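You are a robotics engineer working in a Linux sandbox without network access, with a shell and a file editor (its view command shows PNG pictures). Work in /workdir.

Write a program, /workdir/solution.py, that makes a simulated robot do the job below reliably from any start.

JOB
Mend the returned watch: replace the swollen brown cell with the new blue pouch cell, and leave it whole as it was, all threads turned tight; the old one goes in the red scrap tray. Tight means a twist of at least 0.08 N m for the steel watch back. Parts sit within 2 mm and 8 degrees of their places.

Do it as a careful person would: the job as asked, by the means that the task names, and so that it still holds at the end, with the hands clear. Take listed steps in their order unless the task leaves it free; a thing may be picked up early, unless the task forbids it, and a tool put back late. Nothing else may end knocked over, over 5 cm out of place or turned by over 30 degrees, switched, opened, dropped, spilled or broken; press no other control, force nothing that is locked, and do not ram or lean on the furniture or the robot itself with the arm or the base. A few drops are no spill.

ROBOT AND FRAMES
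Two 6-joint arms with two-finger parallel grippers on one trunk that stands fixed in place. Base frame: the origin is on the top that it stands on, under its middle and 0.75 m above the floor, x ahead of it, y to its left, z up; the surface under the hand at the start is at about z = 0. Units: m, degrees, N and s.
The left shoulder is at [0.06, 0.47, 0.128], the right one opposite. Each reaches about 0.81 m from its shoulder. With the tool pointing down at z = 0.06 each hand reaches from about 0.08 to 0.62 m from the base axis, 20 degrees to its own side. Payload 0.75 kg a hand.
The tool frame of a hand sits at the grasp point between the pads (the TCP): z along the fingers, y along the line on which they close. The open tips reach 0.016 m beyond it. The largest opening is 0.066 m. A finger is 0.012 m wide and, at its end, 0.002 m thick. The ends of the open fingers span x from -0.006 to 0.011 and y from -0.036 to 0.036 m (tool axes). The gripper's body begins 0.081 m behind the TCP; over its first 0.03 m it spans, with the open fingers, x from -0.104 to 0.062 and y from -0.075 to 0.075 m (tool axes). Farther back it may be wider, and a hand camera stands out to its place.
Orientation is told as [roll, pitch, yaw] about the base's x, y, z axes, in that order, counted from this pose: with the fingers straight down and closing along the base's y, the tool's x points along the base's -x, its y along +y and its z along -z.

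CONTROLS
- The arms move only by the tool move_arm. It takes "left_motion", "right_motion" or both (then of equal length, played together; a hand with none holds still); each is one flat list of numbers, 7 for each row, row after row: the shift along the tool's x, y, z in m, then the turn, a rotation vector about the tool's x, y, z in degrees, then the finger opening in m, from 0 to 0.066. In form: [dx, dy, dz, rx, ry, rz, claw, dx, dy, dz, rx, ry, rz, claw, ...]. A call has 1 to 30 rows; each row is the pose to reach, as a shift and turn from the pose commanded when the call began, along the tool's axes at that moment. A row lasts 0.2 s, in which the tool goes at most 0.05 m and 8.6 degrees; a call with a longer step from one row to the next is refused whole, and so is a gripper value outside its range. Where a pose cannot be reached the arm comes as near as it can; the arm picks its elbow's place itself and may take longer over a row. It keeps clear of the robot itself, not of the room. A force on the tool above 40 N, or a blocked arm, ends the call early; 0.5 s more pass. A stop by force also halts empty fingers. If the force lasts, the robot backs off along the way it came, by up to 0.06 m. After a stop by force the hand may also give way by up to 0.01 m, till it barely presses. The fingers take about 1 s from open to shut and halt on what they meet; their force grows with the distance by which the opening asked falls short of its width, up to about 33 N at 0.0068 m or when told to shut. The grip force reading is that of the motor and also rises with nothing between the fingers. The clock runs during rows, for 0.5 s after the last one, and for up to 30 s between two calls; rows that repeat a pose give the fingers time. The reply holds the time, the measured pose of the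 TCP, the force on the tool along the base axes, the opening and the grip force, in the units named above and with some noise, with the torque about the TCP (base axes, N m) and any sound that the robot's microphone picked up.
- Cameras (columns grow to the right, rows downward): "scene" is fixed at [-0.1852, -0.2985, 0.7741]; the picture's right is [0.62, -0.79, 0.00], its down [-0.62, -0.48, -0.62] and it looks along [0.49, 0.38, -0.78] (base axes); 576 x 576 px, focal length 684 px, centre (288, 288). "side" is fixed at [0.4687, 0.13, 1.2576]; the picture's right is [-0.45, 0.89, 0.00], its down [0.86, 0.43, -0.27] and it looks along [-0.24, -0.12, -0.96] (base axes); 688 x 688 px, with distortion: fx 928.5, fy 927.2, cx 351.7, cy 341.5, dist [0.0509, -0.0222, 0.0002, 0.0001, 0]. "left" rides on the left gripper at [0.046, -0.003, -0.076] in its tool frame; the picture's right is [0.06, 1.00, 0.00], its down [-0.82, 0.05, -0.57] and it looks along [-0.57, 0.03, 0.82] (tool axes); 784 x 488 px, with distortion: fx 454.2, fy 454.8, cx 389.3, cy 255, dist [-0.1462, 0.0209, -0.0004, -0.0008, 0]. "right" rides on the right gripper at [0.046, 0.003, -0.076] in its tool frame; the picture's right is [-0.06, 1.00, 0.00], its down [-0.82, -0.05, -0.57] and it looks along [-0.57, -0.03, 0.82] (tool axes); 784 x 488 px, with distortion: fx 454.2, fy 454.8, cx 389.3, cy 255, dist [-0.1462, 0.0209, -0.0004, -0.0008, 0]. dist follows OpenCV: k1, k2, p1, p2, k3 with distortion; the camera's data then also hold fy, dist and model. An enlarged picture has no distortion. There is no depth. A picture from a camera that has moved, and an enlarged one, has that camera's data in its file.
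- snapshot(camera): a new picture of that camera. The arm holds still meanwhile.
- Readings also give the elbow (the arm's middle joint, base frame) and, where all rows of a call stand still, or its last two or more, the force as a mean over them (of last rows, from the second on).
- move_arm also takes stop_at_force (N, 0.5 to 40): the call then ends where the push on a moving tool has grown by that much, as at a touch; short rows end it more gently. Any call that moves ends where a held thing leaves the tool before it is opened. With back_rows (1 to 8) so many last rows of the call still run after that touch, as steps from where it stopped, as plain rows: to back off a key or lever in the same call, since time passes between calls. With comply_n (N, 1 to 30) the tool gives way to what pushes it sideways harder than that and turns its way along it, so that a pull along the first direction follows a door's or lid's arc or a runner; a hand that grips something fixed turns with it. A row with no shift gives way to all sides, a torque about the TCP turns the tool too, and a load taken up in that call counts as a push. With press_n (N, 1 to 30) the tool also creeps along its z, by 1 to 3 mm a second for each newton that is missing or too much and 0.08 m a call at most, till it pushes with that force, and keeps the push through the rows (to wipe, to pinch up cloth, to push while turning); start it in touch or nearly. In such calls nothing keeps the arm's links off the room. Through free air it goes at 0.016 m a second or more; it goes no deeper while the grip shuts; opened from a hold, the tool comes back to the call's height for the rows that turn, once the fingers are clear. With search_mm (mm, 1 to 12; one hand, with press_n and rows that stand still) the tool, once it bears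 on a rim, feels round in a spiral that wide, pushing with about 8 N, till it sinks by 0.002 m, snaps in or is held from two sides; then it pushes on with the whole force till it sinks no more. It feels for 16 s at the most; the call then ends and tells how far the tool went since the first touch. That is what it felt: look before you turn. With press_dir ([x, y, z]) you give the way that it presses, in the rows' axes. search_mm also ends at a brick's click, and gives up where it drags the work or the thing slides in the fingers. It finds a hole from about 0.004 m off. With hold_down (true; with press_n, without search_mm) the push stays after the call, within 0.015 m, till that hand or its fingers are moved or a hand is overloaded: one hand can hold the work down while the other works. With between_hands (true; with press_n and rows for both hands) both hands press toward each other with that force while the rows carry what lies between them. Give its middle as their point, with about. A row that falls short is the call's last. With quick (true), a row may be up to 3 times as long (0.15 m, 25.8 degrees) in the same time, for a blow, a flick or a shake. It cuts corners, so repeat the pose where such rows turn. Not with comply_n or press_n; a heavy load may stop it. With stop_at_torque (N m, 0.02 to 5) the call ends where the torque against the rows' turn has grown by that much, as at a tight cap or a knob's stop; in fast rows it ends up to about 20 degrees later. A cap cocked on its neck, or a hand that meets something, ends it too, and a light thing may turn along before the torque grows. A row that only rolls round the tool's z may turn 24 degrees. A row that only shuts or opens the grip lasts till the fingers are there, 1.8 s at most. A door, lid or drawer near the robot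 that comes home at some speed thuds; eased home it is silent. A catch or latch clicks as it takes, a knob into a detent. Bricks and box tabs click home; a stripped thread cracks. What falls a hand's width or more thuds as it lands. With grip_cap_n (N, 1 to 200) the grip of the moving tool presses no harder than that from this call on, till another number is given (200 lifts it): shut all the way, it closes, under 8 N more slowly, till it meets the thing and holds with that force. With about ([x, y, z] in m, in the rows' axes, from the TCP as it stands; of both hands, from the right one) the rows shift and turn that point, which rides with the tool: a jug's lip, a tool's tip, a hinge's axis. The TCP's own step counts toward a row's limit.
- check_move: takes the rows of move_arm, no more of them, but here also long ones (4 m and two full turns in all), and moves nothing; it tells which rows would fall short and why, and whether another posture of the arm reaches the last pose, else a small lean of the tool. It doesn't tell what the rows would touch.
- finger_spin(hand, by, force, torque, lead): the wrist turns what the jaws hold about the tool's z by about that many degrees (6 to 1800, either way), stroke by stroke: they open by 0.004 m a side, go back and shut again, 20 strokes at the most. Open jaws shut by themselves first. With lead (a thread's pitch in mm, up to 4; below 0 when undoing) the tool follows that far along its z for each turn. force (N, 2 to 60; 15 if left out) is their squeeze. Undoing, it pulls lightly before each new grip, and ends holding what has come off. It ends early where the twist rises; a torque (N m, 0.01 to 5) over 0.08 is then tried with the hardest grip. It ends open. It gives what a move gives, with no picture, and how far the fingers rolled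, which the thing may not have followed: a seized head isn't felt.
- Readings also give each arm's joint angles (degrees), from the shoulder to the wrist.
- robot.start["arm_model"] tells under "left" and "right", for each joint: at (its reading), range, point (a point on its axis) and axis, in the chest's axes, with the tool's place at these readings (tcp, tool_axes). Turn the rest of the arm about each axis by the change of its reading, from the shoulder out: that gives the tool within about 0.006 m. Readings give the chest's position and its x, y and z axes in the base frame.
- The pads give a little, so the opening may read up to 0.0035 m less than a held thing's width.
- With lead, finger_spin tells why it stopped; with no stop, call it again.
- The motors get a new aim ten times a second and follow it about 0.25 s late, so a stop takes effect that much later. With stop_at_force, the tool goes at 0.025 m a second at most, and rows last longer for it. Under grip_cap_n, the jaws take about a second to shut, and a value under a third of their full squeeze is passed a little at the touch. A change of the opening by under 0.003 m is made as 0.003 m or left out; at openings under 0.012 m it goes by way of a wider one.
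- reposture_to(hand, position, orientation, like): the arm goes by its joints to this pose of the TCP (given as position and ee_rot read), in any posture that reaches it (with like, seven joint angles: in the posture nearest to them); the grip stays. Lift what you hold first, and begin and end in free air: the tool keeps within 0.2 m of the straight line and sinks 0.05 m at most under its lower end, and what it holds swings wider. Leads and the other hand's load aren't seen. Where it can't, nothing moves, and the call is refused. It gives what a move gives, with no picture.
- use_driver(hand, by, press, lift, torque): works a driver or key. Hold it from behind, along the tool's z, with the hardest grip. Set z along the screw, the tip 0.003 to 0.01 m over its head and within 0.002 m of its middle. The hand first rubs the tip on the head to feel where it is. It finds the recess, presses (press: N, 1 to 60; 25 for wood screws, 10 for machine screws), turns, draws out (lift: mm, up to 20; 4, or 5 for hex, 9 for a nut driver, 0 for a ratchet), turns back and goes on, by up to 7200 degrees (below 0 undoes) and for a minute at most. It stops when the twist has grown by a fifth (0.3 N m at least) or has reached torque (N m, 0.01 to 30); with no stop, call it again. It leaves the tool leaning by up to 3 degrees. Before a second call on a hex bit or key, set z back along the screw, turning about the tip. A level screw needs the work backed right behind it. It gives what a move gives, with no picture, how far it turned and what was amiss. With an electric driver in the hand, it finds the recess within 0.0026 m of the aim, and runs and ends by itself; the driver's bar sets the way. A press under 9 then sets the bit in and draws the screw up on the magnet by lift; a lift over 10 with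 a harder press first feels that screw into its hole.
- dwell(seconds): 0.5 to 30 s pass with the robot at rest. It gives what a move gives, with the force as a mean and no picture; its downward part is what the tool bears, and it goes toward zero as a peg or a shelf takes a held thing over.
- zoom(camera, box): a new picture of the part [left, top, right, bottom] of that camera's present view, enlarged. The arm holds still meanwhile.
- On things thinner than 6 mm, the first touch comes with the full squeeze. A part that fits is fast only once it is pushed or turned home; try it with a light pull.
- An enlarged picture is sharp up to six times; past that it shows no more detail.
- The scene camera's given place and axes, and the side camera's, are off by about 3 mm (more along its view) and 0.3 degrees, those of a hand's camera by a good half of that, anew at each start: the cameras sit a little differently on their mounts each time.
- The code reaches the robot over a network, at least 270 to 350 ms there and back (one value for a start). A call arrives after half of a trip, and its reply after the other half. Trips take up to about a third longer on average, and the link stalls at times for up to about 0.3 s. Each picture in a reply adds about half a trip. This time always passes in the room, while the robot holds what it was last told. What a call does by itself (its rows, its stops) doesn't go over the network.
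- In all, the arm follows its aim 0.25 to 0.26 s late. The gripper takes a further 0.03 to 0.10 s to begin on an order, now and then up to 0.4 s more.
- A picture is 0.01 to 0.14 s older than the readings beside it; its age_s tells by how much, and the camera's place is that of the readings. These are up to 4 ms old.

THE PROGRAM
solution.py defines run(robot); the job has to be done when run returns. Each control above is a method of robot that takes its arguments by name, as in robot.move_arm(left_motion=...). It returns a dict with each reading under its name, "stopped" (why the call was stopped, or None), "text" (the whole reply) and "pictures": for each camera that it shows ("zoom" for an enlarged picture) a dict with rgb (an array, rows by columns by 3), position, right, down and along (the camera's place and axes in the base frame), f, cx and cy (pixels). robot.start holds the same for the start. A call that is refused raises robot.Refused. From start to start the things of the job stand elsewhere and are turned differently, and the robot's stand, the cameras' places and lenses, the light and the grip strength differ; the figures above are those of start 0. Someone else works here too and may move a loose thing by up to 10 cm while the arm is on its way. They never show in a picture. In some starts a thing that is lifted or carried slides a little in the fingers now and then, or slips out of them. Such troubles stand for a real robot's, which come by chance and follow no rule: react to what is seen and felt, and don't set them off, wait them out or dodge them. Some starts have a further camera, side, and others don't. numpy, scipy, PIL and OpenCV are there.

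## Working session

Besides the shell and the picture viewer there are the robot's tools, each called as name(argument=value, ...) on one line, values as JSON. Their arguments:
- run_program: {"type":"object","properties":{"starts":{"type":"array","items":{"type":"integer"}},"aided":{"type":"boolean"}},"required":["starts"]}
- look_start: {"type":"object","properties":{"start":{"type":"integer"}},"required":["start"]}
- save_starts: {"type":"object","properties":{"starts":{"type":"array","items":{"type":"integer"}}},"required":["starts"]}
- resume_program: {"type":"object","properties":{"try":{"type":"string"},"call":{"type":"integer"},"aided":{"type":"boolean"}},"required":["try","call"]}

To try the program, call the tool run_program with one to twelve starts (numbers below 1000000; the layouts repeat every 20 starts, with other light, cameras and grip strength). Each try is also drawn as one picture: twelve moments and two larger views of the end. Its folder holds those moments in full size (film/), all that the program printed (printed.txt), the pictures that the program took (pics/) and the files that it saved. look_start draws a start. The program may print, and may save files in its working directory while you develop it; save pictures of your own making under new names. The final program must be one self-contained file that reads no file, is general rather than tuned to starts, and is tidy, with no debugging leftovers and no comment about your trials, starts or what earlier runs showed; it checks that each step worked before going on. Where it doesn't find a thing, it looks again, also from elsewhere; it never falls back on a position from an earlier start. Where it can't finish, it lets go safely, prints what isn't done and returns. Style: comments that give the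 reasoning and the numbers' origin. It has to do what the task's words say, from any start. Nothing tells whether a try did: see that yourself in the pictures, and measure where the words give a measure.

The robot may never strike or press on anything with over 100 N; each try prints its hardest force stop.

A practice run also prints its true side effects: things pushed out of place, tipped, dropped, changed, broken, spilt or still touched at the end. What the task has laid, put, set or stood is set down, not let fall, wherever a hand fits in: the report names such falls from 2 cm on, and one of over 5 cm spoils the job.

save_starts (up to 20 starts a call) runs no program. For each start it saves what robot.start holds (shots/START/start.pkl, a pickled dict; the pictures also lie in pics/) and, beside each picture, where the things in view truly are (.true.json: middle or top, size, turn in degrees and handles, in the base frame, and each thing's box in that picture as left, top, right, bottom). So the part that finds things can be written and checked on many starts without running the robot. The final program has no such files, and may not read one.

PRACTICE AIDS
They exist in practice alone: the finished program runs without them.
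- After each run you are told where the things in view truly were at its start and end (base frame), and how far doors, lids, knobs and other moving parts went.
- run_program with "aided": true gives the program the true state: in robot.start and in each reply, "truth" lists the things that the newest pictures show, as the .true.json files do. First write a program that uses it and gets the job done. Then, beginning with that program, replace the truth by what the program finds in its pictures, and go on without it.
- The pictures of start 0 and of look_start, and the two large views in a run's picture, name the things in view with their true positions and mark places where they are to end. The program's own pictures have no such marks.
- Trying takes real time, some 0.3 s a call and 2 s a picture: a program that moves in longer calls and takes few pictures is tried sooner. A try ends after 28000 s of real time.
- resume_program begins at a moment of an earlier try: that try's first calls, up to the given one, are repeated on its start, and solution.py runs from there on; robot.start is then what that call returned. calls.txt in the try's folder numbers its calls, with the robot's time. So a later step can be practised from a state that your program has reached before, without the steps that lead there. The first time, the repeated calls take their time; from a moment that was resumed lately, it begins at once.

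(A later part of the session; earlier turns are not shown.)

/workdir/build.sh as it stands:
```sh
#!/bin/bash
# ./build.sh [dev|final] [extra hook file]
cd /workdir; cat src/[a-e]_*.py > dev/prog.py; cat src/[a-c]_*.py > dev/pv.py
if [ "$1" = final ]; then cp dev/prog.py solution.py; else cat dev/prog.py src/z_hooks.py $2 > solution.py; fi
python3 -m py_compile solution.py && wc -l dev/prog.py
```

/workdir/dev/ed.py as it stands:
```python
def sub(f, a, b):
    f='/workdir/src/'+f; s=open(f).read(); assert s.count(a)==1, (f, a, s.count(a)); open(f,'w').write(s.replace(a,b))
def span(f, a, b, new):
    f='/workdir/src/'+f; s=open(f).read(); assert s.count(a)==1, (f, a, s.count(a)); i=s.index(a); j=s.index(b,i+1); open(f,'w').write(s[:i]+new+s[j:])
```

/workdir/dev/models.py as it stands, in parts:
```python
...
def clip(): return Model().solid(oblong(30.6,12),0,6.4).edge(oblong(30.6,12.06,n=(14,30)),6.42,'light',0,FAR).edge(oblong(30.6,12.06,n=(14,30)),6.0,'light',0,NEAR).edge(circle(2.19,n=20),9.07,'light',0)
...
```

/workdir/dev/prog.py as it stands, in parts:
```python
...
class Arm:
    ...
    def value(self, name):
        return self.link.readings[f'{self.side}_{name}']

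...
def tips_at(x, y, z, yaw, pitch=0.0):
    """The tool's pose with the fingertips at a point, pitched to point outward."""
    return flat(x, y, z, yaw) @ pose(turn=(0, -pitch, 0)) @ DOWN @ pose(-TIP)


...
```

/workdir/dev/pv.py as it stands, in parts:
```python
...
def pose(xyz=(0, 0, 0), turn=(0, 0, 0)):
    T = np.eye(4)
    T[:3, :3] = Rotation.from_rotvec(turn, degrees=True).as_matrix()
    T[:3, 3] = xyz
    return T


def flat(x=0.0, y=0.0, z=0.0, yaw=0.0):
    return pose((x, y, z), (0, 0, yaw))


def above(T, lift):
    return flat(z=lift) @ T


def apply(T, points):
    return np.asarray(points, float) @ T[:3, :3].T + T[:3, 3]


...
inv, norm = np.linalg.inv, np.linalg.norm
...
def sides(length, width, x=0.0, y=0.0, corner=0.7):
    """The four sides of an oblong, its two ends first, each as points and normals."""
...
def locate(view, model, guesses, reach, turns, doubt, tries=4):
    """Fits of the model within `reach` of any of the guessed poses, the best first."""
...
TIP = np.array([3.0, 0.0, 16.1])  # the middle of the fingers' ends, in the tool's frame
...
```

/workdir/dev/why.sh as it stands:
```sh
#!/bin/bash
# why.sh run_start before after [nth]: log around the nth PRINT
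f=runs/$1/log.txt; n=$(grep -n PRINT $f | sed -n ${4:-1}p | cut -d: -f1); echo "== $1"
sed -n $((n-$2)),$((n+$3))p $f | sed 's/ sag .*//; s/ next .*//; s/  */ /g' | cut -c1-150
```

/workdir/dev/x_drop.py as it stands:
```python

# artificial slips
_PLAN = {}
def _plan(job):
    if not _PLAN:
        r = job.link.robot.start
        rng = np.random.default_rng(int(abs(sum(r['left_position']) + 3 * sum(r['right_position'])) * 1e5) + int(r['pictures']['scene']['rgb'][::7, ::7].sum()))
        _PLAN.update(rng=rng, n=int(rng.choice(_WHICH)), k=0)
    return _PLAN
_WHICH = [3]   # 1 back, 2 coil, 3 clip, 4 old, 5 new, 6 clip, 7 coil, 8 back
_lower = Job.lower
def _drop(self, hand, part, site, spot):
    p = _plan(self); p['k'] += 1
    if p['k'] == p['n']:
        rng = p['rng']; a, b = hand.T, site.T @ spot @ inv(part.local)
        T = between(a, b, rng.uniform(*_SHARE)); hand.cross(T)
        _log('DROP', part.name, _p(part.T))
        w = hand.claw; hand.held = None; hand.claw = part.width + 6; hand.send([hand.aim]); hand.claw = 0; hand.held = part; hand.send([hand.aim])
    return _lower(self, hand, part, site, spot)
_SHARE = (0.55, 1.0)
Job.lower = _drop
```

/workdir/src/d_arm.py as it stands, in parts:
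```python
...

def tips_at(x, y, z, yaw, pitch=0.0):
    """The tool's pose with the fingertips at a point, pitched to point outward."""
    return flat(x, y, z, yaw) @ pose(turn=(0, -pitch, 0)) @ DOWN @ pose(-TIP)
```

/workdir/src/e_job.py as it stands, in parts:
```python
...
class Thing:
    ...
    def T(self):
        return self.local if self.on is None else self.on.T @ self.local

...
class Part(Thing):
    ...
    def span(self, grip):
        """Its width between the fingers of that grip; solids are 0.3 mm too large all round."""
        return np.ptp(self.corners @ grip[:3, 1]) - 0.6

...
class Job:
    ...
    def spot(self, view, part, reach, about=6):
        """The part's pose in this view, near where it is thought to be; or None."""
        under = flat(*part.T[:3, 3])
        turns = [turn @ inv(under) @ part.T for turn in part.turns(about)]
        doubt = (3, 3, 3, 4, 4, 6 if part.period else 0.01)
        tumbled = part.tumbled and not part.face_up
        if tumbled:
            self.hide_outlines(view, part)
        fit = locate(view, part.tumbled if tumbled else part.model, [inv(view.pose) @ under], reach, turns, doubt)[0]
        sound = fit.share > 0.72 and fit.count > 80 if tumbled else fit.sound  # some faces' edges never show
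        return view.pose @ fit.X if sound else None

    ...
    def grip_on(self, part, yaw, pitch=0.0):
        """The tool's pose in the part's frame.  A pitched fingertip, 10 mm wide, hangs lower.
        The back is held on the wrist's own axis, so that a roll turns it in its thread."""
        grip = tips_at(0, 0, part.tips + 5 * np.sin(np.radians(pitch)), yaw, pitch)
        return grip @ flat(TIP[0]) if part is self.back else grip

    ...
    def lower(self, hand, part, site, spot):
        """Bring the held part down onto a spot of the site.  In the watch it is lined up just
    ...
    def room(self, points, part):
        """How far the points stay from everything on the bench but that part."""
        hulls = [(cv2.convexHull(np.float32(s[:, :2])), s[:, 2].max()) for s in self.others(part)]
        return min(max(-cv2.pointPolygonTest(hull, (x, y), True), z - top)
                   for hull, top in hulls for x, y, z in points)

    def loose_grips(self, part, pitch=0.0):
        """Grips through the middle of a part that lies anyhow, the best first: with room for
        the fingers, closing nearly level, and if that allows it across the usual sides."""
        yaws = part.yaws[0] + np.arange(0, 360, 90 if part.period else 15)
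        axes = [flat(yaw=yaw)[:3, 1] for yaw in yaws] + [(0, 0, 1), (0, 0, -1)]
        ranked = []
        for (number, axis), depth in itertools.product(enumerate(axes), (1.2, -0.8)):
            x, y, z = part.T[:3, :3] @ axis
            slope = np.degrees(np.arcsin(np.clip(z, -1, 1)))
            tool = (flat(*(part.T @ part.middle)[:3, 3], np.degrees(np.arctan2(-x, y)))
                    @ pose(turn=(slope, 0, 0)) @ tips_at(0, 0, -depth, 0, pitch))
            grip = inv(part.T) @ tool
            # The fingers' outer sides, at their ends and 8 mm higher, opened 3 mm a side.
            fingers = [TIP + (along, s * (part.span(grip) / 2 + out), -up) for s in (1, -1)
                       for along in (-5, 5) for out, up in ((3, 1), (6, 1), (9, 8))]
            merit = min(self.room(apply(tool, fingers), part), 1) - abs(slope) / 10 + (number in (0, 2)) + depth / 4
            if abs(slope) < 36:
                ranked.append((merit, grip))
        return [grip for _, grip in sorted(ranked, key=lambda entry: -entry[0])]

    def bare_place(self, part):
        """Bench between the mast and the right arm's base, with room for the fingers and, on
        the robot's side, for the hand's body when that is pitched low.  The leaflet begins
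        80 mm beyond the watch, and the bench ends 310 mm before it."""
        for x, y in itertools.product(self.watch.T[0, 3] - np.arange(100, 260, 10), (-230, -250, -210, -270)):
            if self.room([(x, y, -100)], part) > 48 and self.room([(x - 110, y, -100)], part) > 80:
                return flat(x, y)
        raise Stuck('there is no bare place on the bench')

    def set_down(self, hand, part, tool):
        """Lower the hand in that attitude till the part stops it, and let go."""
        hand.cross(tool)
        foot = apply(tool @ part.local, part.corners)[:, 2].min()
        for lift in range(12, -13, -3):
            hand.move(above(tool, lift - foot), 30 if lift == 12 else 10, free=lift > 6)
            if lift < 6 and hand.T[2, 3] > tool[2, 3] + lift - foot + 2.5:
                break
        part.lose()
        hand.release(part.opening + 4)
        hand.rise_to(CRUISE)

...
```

View /workdir/v/a.png

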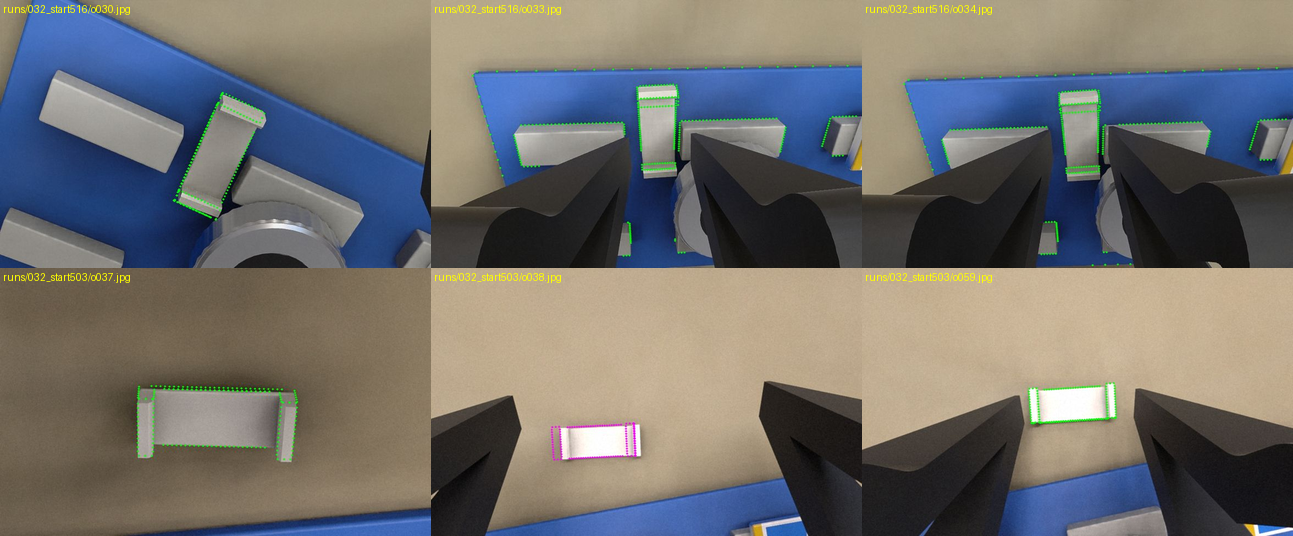

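```bash
cd /workdir && dev/why.sh 032_start518 6 14 | cut -c1-130; dev/why.sh 032_start518 25 8 5 | cut -c1-130;  dev/why.sh 032_start518 12 2 2 | cut -c1-130
```

```text
== 032_start518
 248.3 fit pic22 watch r5 share 0.95 n249 weak 0.85 off [ 0.03 -0.39 0.01 0.04 0.05 0.08]
 248.3 fit pic22 coil r7 share 0.98 n100 weak 0.93 off [ 0.02 -0.01 0.01 -0.98 -0.6 -92.22]
 248.3 look coil in site [-0.02 0.03 27.78] [-0.22 -1.01 -0. ] 
 256.8 go 5 err [-0.02 0.42 0.66 -0.04 0.18 -0.09] tipz 27.7 F [5.3, 14.7, 2.1]
 259.9 grip (0, 8) w 24.4 f 6.2
 262.2 TEXT stopped in row 3 (right hand): the held thing left the tool; the commanded pose is now the measured one
 263.2 PRINT take out the coil: the coil has left the fingers
 264.9 FIND_PART coil real 276
 266.4 move r [271. 41. 62.] err [0.3 1.1 2.13] F [0.7, 1.8, -6.0]
 269.4 grip (66.0,) w 65.5 f 0.1
 271.7 move r [271. 41. 106.] err [-0.6 -0.9 -0.58] F [-0.3, -0.6, -7.8]
 274.0 move r [262. 14. 103.] err [ 0.08 -0.24 -2.75] F [8.4, 20.8, 1.4]
 274.0 fit pic23 watch r10 share 0.90 n326 weak 0.40 off [ 0.67 1.61 -0.31 0.01 0.04 -0.18]
 274.0 fit pic24 coil r14 share 0.34 n33 weak 0.00 off [ -6.45 0.76 -0.05 -22.92 -5.56 29.47]
 274.0 fit pic25 coil r30 share 0.96 n95 weak 0.60 off [ 1.15 -2.76 5.53 -0.36 0.86 120. ]
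 274.0 fit pic26 coil r5 share 0.93 n114 weak 0.82 off [ 0.13 0.24 -0.47 -0.14 1.46 119.99]
 274.0 TAKE coil real 289
 281.1 move r [270. 37. 103.] err [-0.43 0. -0.72] F [-8.7, -21.5, -4.6]
 283.1 move r [271. 36. 59.] err [ 0.17 -0.6 -1.43] F [2.2, 6.6, 5.4]
 286.9 grip (np.float64(36.23216309791238),) w 36.1 f 0.0
 286.9 fit pic27 watch r10 share 0.95 n241 weak 0.40 off [-1.12 -1.44 0.21 -0.08 0.05 0.14]
== 032_start518
 435.4 move r [ 255. -148. 106.] err [-0.68 0.34 -1.48] F [-6.4, -9.1, -2.4]
 437.5 move r [ 255. -149. 60.] err [-0.98 -0.46 -0.53] F [2.5, 2.1, 5.7]
 437.5 fit pic46 clip r22 share 0.95 n97 weak 0.75 off [-1.65 0.47 -1.29 -0.01 8.73 8.13]
 437.5 look clip in site [ 250.49 -148.24 1.02] [-0.01 8.73 8.13] 
 440.8 grip (np.float64(18.120000000000005),) w 17.9 f 0.0
 444.4 go 2 err [ 0.52 0.13 -0.02 0.37 -0.29 0.35] tipz 16.9 F [3.4, 7.1, 2.2]
 444.4 fit pic47 clip r22 share 0.98 n100 weak 0.90 off [-0.12 0.41 0.21 -0.25 8.79 8.34]
 444.4 look clip in site [ 250.37 -147.83 1.22] [-0.25 8.79 8.34] 
 447.1 go 1 err [0.73 0.74 0.18 0.14 0. 0.13] tipz 9.4 F [-5.4, -10.6, 0.6]
 447.1 fit pic48 clip r22 share 0.96 n98 weak 0.80 off [ 0.04 0.03 -0.19 -0.36 8.45 8.42]
 447.1 look clip in site [ 250.41 -147.8 1.03] [-0.36 8.45 8.42] 
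 455.8 go 5 err [ 0. 0.49 1.25 0.07 -0.07 -0.06] tipz 4.2 F [2.9, 6.7, 1.0]
 458.5 grip (0, 10) w 11.4 f 9.4
 460.8 move r [ 253. -147. 35.] err [0. 0.4 0.5] F [-0.7, -2.2, -8.2]
 460.8 SET_DOWN right clip real 471
 462.9 move r [ 253. -146. 61.] err [-0.2 0.5 0.44] F [-0.5, -2.1, -8.5]
 470.4 move r [ 160. -268. 62.] err [-0.35 -0.5 1.56] F [4.9, 10.5, -2.4]
 472.9 move r [ 158. -269. 33.] err [-1.65 -2.4 -0.79] F [0.3, -0.2, 5.9]
 474.8 move r [ 159. -267. 31.] err [-0.95 0.2 -0.29] F [-3.9, -10.2, 1.5]
 476.6 move r [ 159. -267. 28.] err [-0.55 0.3 0.31] F [0.5, 2.9, 5.6]
 478.5 move r [ 160. -267. 24.] err [-0.45 0.4 -1.09] F [-0.4, 2.5, 6.1]
 480.4 move r [ 159. -267. 21.] err [-0.75 -0.3 -0.79] F [0.7, 0.1, 9.0]
 482.3 move r [ 159. -267. 18.] err [-0.75 -0.3 -0.69] F [-1.2, -0.4, 9.0]
 484.1 move r [ 160. -267. 16.] err [-0.45 0. 0.61] F [-4.3, -0.1, 19.1]
 486.4 TEXT stopped in row 5 (right hand): the force on the tool passed its limit at 40 N (the readings are from after the stop); 
 487.5 PRINT take out the clip: the right hand was stopped: stopped in row 5 (right hand): the force on the tool passed its limit 
 487.5 FIND_PART clip real 499
 490.1 move r [ 160. -266. 60.] err [ 0.2 1.4 -0.04] F [-0.1, -1.5, -8.4]
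 493.0 grip (66.0,) w 66.0 f 0.0
 495.5 move r [ 159. -265. 105.] err [-0.4 0. -0.86] F [-0.2, 0.6, -9.8]
 502.5 move r [ 137. -258. 106.] err [-1.44 0.87 -0.54] F [-1.3, -7.1, -4.7]
 502.5 fit pic49 parts rest r10 share 0.99 n167 weak 0.92 off [ 4.13 1.54 0.9 0.06 0.37 -0.03]
 502.5 fit pic50 clip r14 share 0.98 n217 weak 0.95 off [ 0.71 -0.02 -5.24 -1.08 -2.18 92.17]
 502.5 fit pic51 clip r5 share 0.95 n211 weak 0.80 off [ 0.11 0.08 -0.06 -1.12 -2.12 92.15]
== 032_start518
 340.4 fit pic34 watch r5 share 0.94 n342 weak 0.74 off [-0.01 0.31 0.35 0.1 0.06 0.06]
 340.4 fit pic34 clip r7 share 0.96 n98 weak 0.80 off [ 0.01 0.04 -0.18 -0.1 0.45 -92.18]
 340.4 look clip in site [-0.04 0.01 21.25] [-0.36 0.22 0.07] 
 344.6 go 2 err [ 0.37 0.33 0.57 -0.14 0.01 -0.05] tipz 30.8 F [-6.2, -12.2, -4.8]
 344.6 fit pic35 watch r5 share 0.95 n336 weak 0.75 off [ 0.2 -0.15 0.01 0. -0.03 0.03]
 344.6 fit pic35 clip r7 share 0.99 n101 weak 0.95 off [ 0.03 0.01 -0.04 0.06 0.52 -92.09]
 344.6 look clip in site [-0.06 0.04 21.21] [-0.3 0.36 0.13] 
 355.4 go 6 err [-0.5 0.68 1.5 0.09 0.1 -0.14] tipz 25.7 F [2.4, 5.6, 3.5]
 357.9 TEXT heard: pop
 357.9 grip (0, 200) w 4.4 f 33.3
 360.5 TEXT heard: snap
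 360.5 grip (np.float64(38.68000000000001),) w 38.5 f 0.2
 360.5 PRINT take out the clip: the fingers have missed the clip
 360.5 TAKE clip real 371
 362.4 move r [273. 35. 60.] err [ 0.5 0.1 -0.1] F [-1.5, -3.6, -7.4]
```

```bash
cd /workdir && cat > dev/p1.py <<'EOF'
from ed import *
sub('e_job.py', '''        fit = locate(view, part.tumbled if tumbled else part.model, [inv(view.pose) @ under], reach, turns, doubt)[0]
''', '''        guesses = [inv(view.pose) @ above(under, lift) for lift in ((-10, 0, 10) if reach > 20 else [0])]
        fit = locate(view, part.tumbled if tumbled else part.model, guesses, reach, turns, doubt)[0]
''')
span('e_job.py', "    def loose_grips(self, part, pitch=0.0):", "    def bare_place(", '''    def loose_grips(self, part, pitch=0.0):
        """Grips on a part that lies anyhow, the best first: with room for the fingers, closing
        nearly level, and as far as that allows deep, in the middle and across the usual sides."""
        yaws = part.yaws[0] + np.arange(0, 360, 90 if part.period else 15)
        axes = [flat(yaw=yaw)[:3, 1] for yaw in yaws] + [(0, 0, 1), (0, 0, -1)]
        middle = (part.T @ part.middle)[:3, 3]
        under = middle[2] - apply(part.T, part.corners)[:, 2].min()
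        ranked = []
        for number, axis in enumerate(axes):
            x, y, z = part.T[:3, :3] @ axis
            slope = np.degrees(np.arcsin(np.clip(z, -1, 1)))
            frame = flat(*middle, np.degrees(np.arctan2(-x, y))) @ pose(turn=(slope, 0, 0))
            length = np.ptp(apply(inv(frame) @ part.T, part.corners)[:, 0]) * bool(part.period)
            for depth, aside in itertools.product((0.7, 0.3, -0.2), (0, -0.4, 0.4)):
                tool = frame @ tips_at(aside * length, 0, -depth * under * (not pitch), 0, pitch)
                grip = inv(part.T) @ tool
                # The fingers' outer sides, at their ends and 8 mm higher, opened 3 mm a side.
                fingers = [TIP + (along, s * (part.span(grip) / 2 + out), -up) for s in (1, -1)
                           for along in (-5, 5) for out, up in ((3, 1), (6, 1), (9, 8))]
                merit = min(self.room(apply(tool, fingers), part), 1) - abs(slope) / 10
                if abs(slope) < 36:
                    ranked.append((merit + (number in (0, 2)) + depth - 3 * abs(aside), grip))
        return [grip for _, grip in sorted(ranked, key=lambda entry: -entry[0])]

''')
sub('e_job.py', '''            if lift < 6 and hand.T[2, 3] > tool[2, 3] + lift - foot + 2.5:
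                break
''', '''            lag = hand.T[2, 3] - (tool[2, 3] + lift - foot)
            if lift < 6 and (lag > 2.5 or hand.value('contact_force')[2] > 14):  # friction gives up to 10
                break
''')
EOF
cd dev && python3 p1.py && cd .. && sed -i 's/^_WHICH = \[3\]/_WHICH = [1, 2, 4, 5, 7, 8]/; s/^_SHARE = .*/_SHARE = (0.05, 0.95)/' dev/x_drop.py && ./build.sh dev dev/x_drop.py && cat dev/r8.py
```

```text
1540 dev/prog.py
from r5 import *
import json
for s in range(20):
    d={}
    for f in glob.glob(f'shots/{s}/pics/*.true.json'):
        J=json.load(open(f))
        for t in J['things'] if isinstance(J,dict) else J:
            if 'centre' in t: d[t['name']]=t
    j=job(load('runs/030_start500',29))
    for site,k in (j.rest,'small blue parts rest'),(j.watch,'round watch case'),(j.tray,'red scrap tray'): site.local=flat(*1e3*np.array(d[k]['centre'][:2]),0,d[k]['yaw']) if k in d else flat(120,130)
    for p in j.parts: p.local=j.rest.T
    try: print(s,j.bare_place(j.clip)[:2,3],end='; ')
    except Stuck: print(s,'none',end='; ')
# dry run of shift
j=job(load('runs/030_start511',30))
j.straddle=lambda h,p,g,spare: print('grip heading %.0f'%heading(p.T@g),'ends',g[0,1].round(1),'tips',apply(p.T@g,TIP))
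j.clasp=j.pull=lambda *a:None; j.use=lambda h:h; j.set_down=lambda h,p,t: print('   to',t[:3,3],heading(t))
P=j.bare_place(j.clip)
for T in flat(141,-190,14,4)@pose(turn=(180,0,0)), P@flat(z=9,yaw=92)@pose(turn=(180,0,0)), P@flat(z=6,yaw=-88)@pose(turn=(90,0,0)), flat(116,-188,3,151)@pose(turn=(0,-14,0)):
    j.clip.local=T; j.shift(j.clip)
for p in j.coil,j.new,j.back,j.old:
    p.local=flat(141,-190,8,4)@pose(turn=(25,0,0)); j.shift(p); p.local=flat(500,0)
```

```bash
cd /workdir && cat > dev/p1.py <<'EOF'
from ed import *
sub('e_job.py', "-depth * under * (not pitch), 0, pitch)", "-depth * under, 0, pitch)")
sub('e_job.py', "part.corners)[:, 2].min()\n        ranked", "part.corners)[:, 2].min() - sag(pitch)\n        ranked")
sub('e_job.py', '''        """The tool's pose in the part's frame.  A pitched fingertip, 10 mm wide, hangs lower.
        The back is held on the wrist's own axis, so that a roll turns it in its thread."""
        grip = tips_at(0, 0, part.tips + 5 * np.sin(np.radians(pitch)), yaw, pitch)
''', '''        """The tool's pose in the part's frame.  The back is held on the wrist's own axis, so
        that a roll turns it in its thread."""
        grip = tips_at(0, 0, part.tips + overhang(pitch), yaw, pitch)
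''')
sub('e_job.py', "- sag(pitch)", "- overhang(pitch)")
sub('d_arm.py', '''def tips_at(''', '''def overhang(pitch):
    """How far a pitched fingertip, 10 mm wide, hangs below its middle."""
    return 5 * abs(np.sin(np.radians(pitch)))


def tips_at(''')
EOF
cd dev && python3 p1.py && cd .. && ./build.sh dev dev/x_drop.py && sed -i 's/lambda h,p,g,spare:/lambda h,p,g,*a:/' dev/r8.py && time python3 dev/r8.py
```

```text
1545 dev/prog.py
0 [ 110. -230.]; 1 [  50. -250.]; 2 [  70. -270.]; 3 [  60. -270.]; 4 [  70. -270.]; 5 [ 130. -210.]; 6 [  70. -230.]; 7 [ -60. -270.]; 8 [  70. -230.]; 9 [  20. -230.]; 10 [  90. -230.]; 11 [  10. -270.]; 12 [ -20. -270.]; 13 [  70. -230.]; 14 [  50. -230.]; 15 [  80. -270.]; 16 [  20. -270.]; 17 [  70. -230.]; 18 [ 160. -270.]; 19 [  80. -210.]; grip heading 94 ends -1.0 tips [ 141.   -190.      8.56]
   to [   2.87 -270.     12.65] 0.0
grip heading 2 ends 1.0 tips [  13.27 -270.      5.2 ]
   to [   2.87 -270.     12.65] 0.0
grip heading 2 ends -1.0 tips [  10.07 -270.11    3.19]
   to [   2.87 -270.     12.65] 0.0
grip heading -29 ends -0.0 tips [ 116.68 -188.38    1.28]
   to [  13.27 -267.     16.1 ] 89.99999999999999
grip heading 80 ends -1.0 tips [ 141.19 -190.78   10.94]
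   to [  13.27 -267.     16.1 ] 89.99999999999999
grip heading 94 ends -1.0 tips [ 141.07 -191.05   11.59]
   to [  13.27 -267.     16.1 ] 89.99999999999999
grip heading 94 ends -1.0 tips [ 141.18 -192.63   16.77]
   to [  13.27 -267.     16.1 ] 89.99999999999999
grip heading 94 ends -1.0 tips [ 141.07 -191.05   11.59]
   to [132.28  73.6   16.1 ] 89.99999999999999
real	0m1.970s
user	0m2.047s
sys	0m0.080s
```

run_program(starts=[600,601,602,603,604,605,606,607,608,609,610,611])

```text
start 600: the program ran to its end; ended at 1098 s after 625 calls; force stops 0; side effects: none; picture: runs/033_start600/film.png
truly, at the start (base frame, m): blue pouch cell middle [0.186, -0.149, 0.015], turned -93.0 degrees; round watch case middle [0.32, -0.07, 0.019], turned -90.0 degrees; steel watch back middle [0.32, -0.07, 0.026], turned -90.0 degrees; red scrap tray top [0.3, 0.159, 0.004], turned -117.0 degrees; red scrap tray middle [0.3, 0.159, 0.013], turned -117.0 degrees; repair leaflet middle [0.523, -0.027, 0.133], turned -96.0 degrees; small blue parts rest middle [0.205, -0.206, 0.006], turned -93.0 degrees
truly, at the end (base frame, m): blue pouch cell middle [0.32, -0.07, 0.024], turned -90.0 degrees; round watch case middle [0.32, -0.07, 0.019], turned -90.0 degrees; steel watch back middle [0.32, -0.07, 0.026], turned -79.0 degrees; swollen brown cell middle [0.301, 0.157, 0.007], turned -27.0 degrees; red scrap tray top [0.3, 0.159, 0.004], turned -117.0 degrees; repair leaflet middle [0.523, -0.027, 0.133], turned -96.0 degrees; small blue parts rest middle [0.205, -0.207, 0.006], turned -93.0 degrees; red scrap tray middle [0.3, 0.159, 0.013], turned -117.0 degrees
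put the swollen cell in the tray: the fingers do not get round the swollen cell
put back the coil: the coil has left the fingers
put back the coil: the fingers do not get round the coil
put back the coil: the fingers have missed the coil
the back is tight at 0.25 N m
The watch is mended.

start 601: the program ran to its end; ended at 944 s after 567 calls; force stops 0; side effects: none; picture: runs/033_start601/film.png
truly, at the start (base frame, m): blue pouch cell middle [0.088, -0.113, 0.015], turned -75.0 degrees; round watch case middle [0.17, 0.03, 0.019], turned -90.0 degrees; steel watch back middle [0.17, 0.03, 0.026], turned -90.0 degrees; red scrap tray top [0.166, 0.228, 0.004], turned -101.0 degrees; repair leaflet middle [0.408, 0.141, 0.133], turned -96.0 degrees; small blue parts rest middle [0.124, -0.162, 0.006], turned -75.0 degrees; red scrap tray middle [0.166, 0.228, 0.013], turned -101.0 degrees
truly, at the end (base frame, m): blue pouch cell middle [0.17, 0.03, 0.024], turned -90.0 degrees; round watch case middle [0.17, 0.03, 0.019], turned -90.0 degrees; steel watch back middle [0.17, 0.03, 0.026], turned -32.0 degrees; swollen brown cell middle [0.165, 0.228, 0.007], turned -93.0 degrees; red scrap tray top [0.17, 0.227, 0.004], turned -101.0 degrees; red scrap tray middle [0.17, 0.227, 0.013], turned -101.0 degrees; small blue parts rest middle [0.124, -0.162, 0.006], turned -75.0 degrees; repair leaflet middle [0.408, 0.141, 0.133], turned -96.0 degrees
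put the swollen cell in the tray: the swollen cell has left the fingers
the back is tight at 0.23 N m
The watch is mended.

start 602: the program ran to its end; ended at 592 s after 344 calls; force stops 0; side effects: none; picture: runs/033_start602/film.png
truly, at the start (base frame, m): blue pouch cell middle [0.155, -0.094, 0.015], turned -110.0 degrees; round watch case middle [0.17, 0.03, 0.019], turned -90.0 degrees; steel watch back middle [0.17, 0.03, 0.026], turned -90.0 degrees; red scrap tray top [0.093, 0.171, 0.004], turned -70.0 degrees; repair leaflet middle [0.411, 0.013, 0.133], turned -107.0 degrees; small blue parts rest middle [0.157, -0.154, 0.006], turned -110.0 degrees; red scrap tray middle [0.093, 0.171, 0.013], turned -70.0 degrees
truly, at the end (base frame, m): blue pouch cell middle [0.164, -0.077, 0.015], turned -110.0 degrees; copper charging coil middle [0.192, -0.043, 0.001], turned -92.0 degrees; round watch case middle [0.17, 0.03, 0.019], turned -90.0 degrees; white cell clip middle [0.17, 0.03, 0.026], turned -90.0 degrees; steel watch back middle [0.166, -0.137, 0.019], turned 131.0 degrees; swollen brown cell middle [0.17, 0.03, 0.024], turned -90.0 degrees; red scrap tray top [0.093, 0.171, 0.004], turned -70.0 degrees; small blue parts rest middle [0.166, -0.137, 0.006], turned -110.0 degrees; repair leaflet middle [0.411, 0.013, 0.133], turned -107.0 degrees; red scrap tray middle [0.093, 0.171, 0.013], turned -70.0 degrees
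take out the coil: the coil has left the fingers
take out the coil: the fingers do not get round the coil
take out the coil: the fingers do not get round the coil
take out the coil: the fingers do not get round the coil
take out the coil: the fingers do not get round the coil
take out the coil: the fingers do not get round the coil
take out the coil: the fingers do not get round the coil
take out the coil: the fingers do not get round the coil
take out the coil: the fingers do not get round the coil
take out the coil: the fingers do not get round the coil
Giving up: ten tries have failed.  Not done: take out the coil; take out the clip; put the swollen cell in the tray; put in the new cell; put back the clip; put back the coil; screw on the back; tighten the back.

start 603: the program ran to its end; ended at 916 s after 533 calls; force stops 0; side effects: none; picture: runs/033_start603/film.png
truly, at the start (base frame, m): blue pouch cell middle [0.129, -0.184, 0.015], turned -88.0 degrees; round watch case middle [0.22, -0.07, 0.019], turned -90.0 degrees; steel watch back middle [0.22, -0.07, 0.026], turned -90.0 degrees; red scrap tray top [0.118, 0.124, 0.004], turned -94.0 degrees; repair leaflet middle [0.41, -0.163, 0.133], turned -89.0 degrees; small blue parts rest middle [0.153, -0.24, 0.006], turned -88.0 degrees; red scrap tray middle [0.118, 0.124, 0.013], turned -94.0 degrees
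truly, at the end (base frame, m): blue pouch cell middle [0.129, -0.184, 0.015], turned -88.0 degrees; copper charging coil middle [0.173, -0.188, 0.013], turned -88.0 degrees; round watch case middle [0.22, -0.07, 0.019], turned -90.0 degrees; white cell clip middle [0.177, -0.289, 0.011], turned 2.0 degrees; steel watch back middle [0.153, -0.24, 0.019], turned 154.0 degrees; swollen brown cell middle [0.113, 0.121, 0.007], turned -89.0 degrees; red scrap tray top [0.118, 0.124, 0.004], turned -94.0 degrees; red scrap tray middle [0.118, 0.124, 0.013], turned -94.0 degrees; repair leaflet middle [0.41, -0.163, 0.133], turned -89.0 degrees; small blue parts rest middle [0.153, -0.239, 0.006], turned -88.0 degrees
put the swollen cell in the tray: the swollen cell has left the fingers
put the swollen cell in the tray: the fingers have missed the swollen cell
put the swollen cell in the tray: the fingers have missed the swollen cell
put the swollen cell in the tray: the fingers have missed the swollen cell
put the swollen cell in the tray: the fingers have missed the swollen cell
put the swollen cell in the tray: the fingers have missed the swollen cell
put the swollen cell in the tray: the fingers have missed the swollen cell
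put the swollen cell in the tray: the fingers have missed the swollen cell
put the swollen cell in the tray: the fingers have missed the swollen cell
put the swollen cell in the tray: the fingers have missed the swollen cell
Giving up: ten tries have failed.  Not done: put the swollen cell in the tray; put in the new cell; put back the clip; put back the coil; screw on the back; tighten the back.

start 604: the program ran to its end; ended at 557 s after 314 calls; force stops 0; side effects: none; picture: runs/033_start604/film.png
truly, at the start (base frame, m): blue pouch cell middle [0.098, -0.159, 0.015], turned -63.0 degrees; round watch case middle [0.17, 0.03, 0.019], turned -90.0 degrees; steel watch back middle [0.17, 0.03, 0.026], turned -90.0 degrees; red scrap tray top [0.096, 0.169, 0.004], turned -104.0 degrees; repair leaflet middle [0.425, 0.112, 0.133], turned -71.0 degrees; small blue parts rest middle [0.143, -0.199, 0.006], turned -63.0 degrees; red scrap tray middle [0.096, 0.169, 0.013], turned -104.0 degrees
truly, at the end (base frame, m): blue pouch cell middle [0.098, -0.157, 0.015], turned -63.0 degrees; round watch case middle [0.17, 0.03, 0.019], turned -90.0 degrees; white cell clip middle [0.121, -0.209, 0.011], turned 27.0 degrees; steel watch back middle [0.115, -0.148, 0.021], turned -167.0 degrees; swollen brown cell middle [0.095, 0.169, 0.007], turned -104.0 degrees; red scrap tray top [0.096, 0.169, 0.004], turned -104.0 degrees; small blue parts rest middle [0.143, -0.198, 0.006], turned -63.0 degrees; red scrap tray middle [0.096, 0.169, 0.013], turned -104.0 degrees; repair leaflet middle [0.425, 0.112, 0.133], turned -71.0 degrees
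lay the back aside: the back has left the fingers
Giving up: the new cell is not to be seen.  Not done: put in the new cell; put back the clip; put back the coil; screw on the back; tighten the back.

start 605: the program ran to its end; ended at 1135 s after 675 calls; force stops 0; side effects: none; picture: runs/033_start605/film.png
truly, at the start (base frame, m): blue pouch cell middle [0.269, -0.172, 0.015], turned -132.0 degrees; round watch case middle [0.27, -0.02, 0.019], turned -90.0 degrees; steel watch back middle [0.27, -0.02, 0.026], turned -90.0 degrees; red scrap tray top [0.201, 0.133, 0.004], turned -65.0 degrees; repair leaflet middle [0.488, -0.153, 0.133], turned -85.0 degrees; small blue parts rest middle [0.249, -0.228, 0.006], turned -132.0 degrees; red scrap tray middle [0.201, 0.133, 0.013], turned -65.0 degrees
truly, at the end (base frame, m): blue pouch cell middle [0.27, -0.02, 0.024], turned -90.0 degrees; round watch case middle [0.27, -0.02, 0.019], turned -90.0 degrees; steel watch back middle [0.27, -0.02, 0.026], turned -47.0 degrees; swollen brown cell middle [0.203, 0.133, 0.007], turned -65.0 degrees; red scrap tray top [0.201, 0.133, 0.004], turned -65.0 degrees; red scrap tray middle [0.201, 0.133, 0.013], turned -65.0 degrees; repair leaflet middle [0.488, -0.153, 0.133], turned -85.0 degrees; small blue parts rest middle [0.249, -0.228, 0.006], turned -132.0 degrees
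put in the new cell: the new cell has left the fingers
the watch is not where it was
put in the new cell: the watch has been found again
put in the new cell: the fingers do not get round the new cell
the back is tight at 0.32 N m
The watch is mended.

start 606: the program ran to its end; ended at 970 s after 570 calls; force stops 0; side effects: none; picture: runs/033_start606/film.png
truly, at the start (base frame, m): blue pouch cell middle [0.174, -0.246, 0.015], turned -94.0 degrees; round watch case middle [0.17, -0.07, 0.019], turned -90.0 degrees; steel watch back middle [0.17, -0.07, 0.026], turned -90.0 degrees; red scrap tray top [0.139, 0.098, 0.004], turned -77.0 degrees; repair leaflet middle [0.427, -0.17, 0.133], turned -106.0 degrees; red scrap tray middle [0.139, 0.098, 0.013], turned -77.0 degrees; small blue parts rest middle [0.193, -0.303, 0.006], turned -94.0 degrees
truly, at the end (base frame, m): blue pouch cell middle [0.17, -0.07, 0.024], turned -90.0 degrees; round watch case middle [0.17, -0.07, 0.019], turned -90.0 degrees; steel watch back middle [0.17, -0.07, 0.026], turned -34.0 degrees; swollen brown cell middle [0.141, 0.096, 0.007], turned 102.0 degrees; red scrap tray top [0.139, 0.098, 0.004], turned -77.0 degrees; red scrap tray middle [0.139, 0.098, 0.013], turned -77.0 degrees; repair leaflet middle [0.427, -0.17, 0.133], turned -106.0 degrees; small blue parts rest middle [0.193, -0.303, 0.006], turned -94.0 degrees
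lay the back aside: the back has left the fingers
lay the back aside: the fingers do not get round the back
the back is tight at 0.22 N m
The watch is mended.

start 607: the program ran to its end; ended at 1120 s after 691 calls; force stops 0; side effects: none; picture: runs/033_start607/film.png
truly, at the start (base frame, m): blue pouch cell middle [0.001, -0.201, 0.015], turned -76.0 degrees; round watch case middle [0.12, -0.07, 0.019], turned -90.0 degrees; steel watch back middle [0.12, -0.07, 0.026], turned -90.0 degrees; red scrap tray top [0.12, 0.128, 0.004], turned -72.0 degrees; repair leaflet middle [0.374, -0.084, 0.133], turned -94.0 degrees
truly, at the end (base frame, m): blue pouch cell middle [0.12, -0.07, 0.024], turned -90.0 degrees; round watch case middle [0.12, -0.07, 0.019], turned -90.0 degrees; steel watch back middle [0.12, -0.07, 0.026], turned -40.0 degrees; swollen brown cell middle [0.12, 0.127, 0.007], turned -73.0 degrees; red scrap tray top [0.12, 0.128, 0.004], turned -72.0 degrees; red scrap tray middle [0.12, 0.128, 0.013], turned -72.0 degrees; small blue parts rest middle [0.036, -0.25, 0.006], turned -76.0 degrees; repair leaflet middle [0.374, -0.084, 0.133], turned -94.0 degrees
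put in the new cell: the new cell does not go in
put in the new cell: the new cell does not go in
put in the new cell: the new cell has left the fingers
put back the coil: the coil does not sit right
the back is tight at 0.24 N m
The watch is mended.

start 608: the program ran to its end; ended at 1074 s after 623 calls; force stops 0; side effects: none; picture: runs/033_start608/film.png
truly, at the start (base frame, m): blue pouch cell middle [0.172, -0.148, 0.015], turned -82.0 degrees; round watch case middle [0.17, 0.03, 0.019], turned -90.0 degrees; steel watch back middle [0.17, 0.03, 0.026], turned -90.0 degrees; red scrap tray top [0.076, 0.24, 0.004], turned -111.0 degrees; repair leaflet middle [0.43, 0.035, 0.133], turned -101.0 degrees; small blue parts rest middle [0.201, -0.201, 0.006], turned -82.0 degrees; red scrap tray middle [0.076, 0.24, 0.013], turned -111.0 degrees
truly, at the end (base frame, m): blue pouch cell middle [0.17, 0.03, 0.024], turned -90.0 degrees; round watch case middle [0.17, 0.03, 0.019], turned -90.0 degrees; steel watch back middle [0.17, 0.03, 0.026], turned -52.0 degrees; swollen brown cell middle [0.075, 0.241, 0.007], turned -112.0 degrees; red scrap tray top [0.076, 0.24, 0.004], turned -111.0 degrees; repair leaflet middle [0.43, 0.035, 0.133], turned -101.0 degrees; red scrap tray middle [0.076, 0.24, 0.013], turned -111.0 degrees; small blue parts rest middle [0.201, -0.201, 0.006], turned -82.0 degrees
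put the swollen cell in the tray: the swollen cell has left the fingers
the back is tight at 0.23 N m
The watch is mended.

start 609: the program ran to its end; ended at 648 s after 385 calls; force stops 8, the hardest at 46 N; side effects: none; picture: runs/033_start609/film.png
truly, at the start (base frame, m): blue pouch cell middle [0.131, -0.117, 0.015], turned -100.0 degrees; round watch case middle [0.12, 0.03, 0.019], turned -90.0 degrees; steel watch back middle [0.12, 0.03, 0.026], turned -90.0 degrees; red scrap tray top [0.012, 0.196, 0.004], turned -61.0 degrees; repair leaflet middle [0.362, -0.002, 0.133], turned -77.0 degrees; small blue parts rest middle [0.143, -0.175, 0.006], turned -100.0 degrees; red scrap tray middle [0.012, 0.196, 0.013], turned -61.0 degrees
truly, at the end (base frame, m): blue pouch cell middle [0.125, -0.115, 0.015], turned -94.0 degrees; copper charging coil middle [0.12, 0.03, 0.029], turned -90.0 degrees; round watch case middle [0.12, 0.03, 0.019], turned -90.0 degrees; white cell clip middle [0.12, 0.03, 0.026], turned -90.0 degrees; steel watch back middle [0.017, -0.21, 0.007], turned 141.0 degrees; red scrap tray top [0.012, 0.196, 0.004], turned -61.0 degrees; small blue parts rest middle [0.143, -0.175, 0.006], turned -100.0 degrees; repair leaflet middle [0.362, -0.002, 0.133], turned -77.0 degrees; red scrap tray middle [0.012, 0.196, 0.013], turned -61.0 degrees
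lay the back aside: the back has left the fingers
lay the back aside: the right hand was stopped: stopped in row 5 (right hand): the force on the tool passed its limit at 46 N (the readings are from after the stop); the commanded pose is now the measured one
lay the back aside: the right hand was stopped: stopped in row 5 (right hand): the force on the tool passed its limit at 41 N (the readings are from after the stop); the commanded pose is now the measured one
lay the back aside: the right hand was stopped: stopped in row 5 (right hand): the force on the tool passed its limit at 41 N (the readings are from after the stop); the commanded pose is now the measured one
lay the back aside: the right hand was stopped: stopped in row 5 (right hand): the force on the tool passed its limit at 45 N (the readings are from after the stop); the commanded pose is now the measured one
lay the back aside: the right hand was stopped: stopped in row 5 (right hand): the force on the tool passed its limit at 43 N (the readings are from after the stop); the commanded pose is now the measured one
lay the back aside: the right hand was stopped: stopped in row 5 (right hand): the force on the tool passed its limit at 40 N (the readings are from after the stop); the commanded pose is now the measured one
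lay the back aside: the right hand was stopped: stopped in row 5 (right hand): the force on the tool passed its limit at 40 N (the readings are from after the stop); the commanded pose is now the measured one
lay the back aside: the right hand was stopped: stopped in row 5 (right hand): the force on the tool passed its limit at 40 N (the readings are from after the stop); the commanded pose is now the measured one
lay the back aside: the fingers do not get round the back
Giving up: ten tries have failed.  Not done: lay the back aside; take out the coil; take out the clip; put the swollen cell in the tray; put in the new cell; put back the clip; put back the coil; screw on the back; tighten the back.

start 610: the program ran to its end; ended at 866 s after 506 calls; force stops 0; side effects: none; picture: runs/033_start610/film.png
truly, at the start (base frame, m): blue pouch cell middle [0.162, -0.18, 0.015], turned -91.0 degrees; round watch case middle [0.22, -0.02, 0.019], turned -90.0 degrees; steel watch back middle [0.22, -0.02, 0.026], turned -90.0 degrees; red scrap tray top [0.205, 0.206, 0.004], turned -107.0 degrees; repair leaflet middle [0.465, -0.043, 0.133], turned -109.0 degrees; small blue parts rest middle [0.184, -0.236, 0.006], turned -91.0 degrees; red scrap tray middle [0.205, 0.206, 0.013], turned -107.0 degrees
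truly, at the end (base frame, m): blue pouch cell middle [0.22, -0.02, 0.024], turned -90.0 degrees; round watch case middle [0.22, -0.02, 0.019], turned -90.0 degrees; steel watch back middle [0.22, -0.02, 0.026], turned -35.0 degrees; swollen brown cell middle [0.205, 0.204, 0.007], turned -108.0 degrees; red scrap tray top [0.205, 0.206, 0.004], turned -107.0 degrees; repair leaflet middle [0.465, -0.043, 0.133], turned -109.0 degrees; red scrap tray middle [0.205, 0.206, 0.013], turned -107.0 degrees; small blue parts rest middle [0.184, -0.236, 0.006], turned -91.0 degrees
unscrew the back: the fingers do not get round the back
put in the new cell: the new cell has left the fingers
the back is tight at 0.32 N m
The watch is mended.

start 611: the program ran to its end; ended at 1162 s after 636 calls; force stops 0; side effects: swollen brown cell was let fall 3 cm into its place; picture: runs/033_start611/film.png
truly, at the start (base frame, m): blue pouch cell middle [0.087, -0.097, 0.015], turned -97.0 degrees; round watch case middle [0.22, -0.07, 0.019], turned -90.0 degrees; steel watch back middle [0.22, -0.07, 0.026], turned -90.0 degrees; red scrap tray top [0.131, 0.068, 0.004], turned -78.0 degrees; repair leaflet middle [0.429, -0.081, 0.133], turned -95.0 degrees; red scrap tray middle [0.131, 0.068, 0.013], turned -78.0 degrees; small blue parts rest middle [0.102, -0.155, 0.006], turned -97.0 degrees
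truly, at the end (base frame, m): blue pouch cell middle [0.087, -0.096, 0.015], turned -97.0 degrees; copper charging coil middle [0.129, -0.107, 0.013], turned -97.0 degrees; round watch case middle [0.22, -0.07, 0.019], turned -90.0 degrees; white cell clip middle [0.117, -0.206, 0.011], turned -7.0 degrees; steel watch back middle [0.102, -0.154, 0.019], turned 146.0 degrees; swollen brown cell middle [0.155, 0.035, 0.007], turned -85.0 degrees; red scrap tray top [0.131, 0.068, 0.004], turned -78.0 degrees; red scrap tray middle [0.131, 0.068, 0.013], turned -78.0 degrees; small blue parts rest middle [0.102, -0.155, 0.006], turned -97.0 degrees; repair leaflet middle [0.429, -0.081, 0.133], turned -95.0 degrees
put the swollen cell in the tray: the swollen cell has left the fingers
put the swollen cell in the tray: the swollen cell is not where it should be
put the swollen cell in the tray: the fingers have missed the swollen cell
put the swollen cell in the tray: the swollen cell is not where it should be
put the swollen cell in the tray: the swollen cell is not where it should be
put the swollen cell in the tray: the swollen cell is not where it should be
put the swollen cell in the tray: the swollen cell is not where it should be
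put the swollen cell in the tray: the swollen cell is not where it should be
put the swollen cell in the tray: the swollen cell is not where it should be
put the swollen cell in the tray: the swollen cell is not where it should be
Giving up: ten tries have failed.  Not done: put the swollen cell in the tray; put in the new cell; put back the clip; put back the coil; screw on the back; tighten the back.
```

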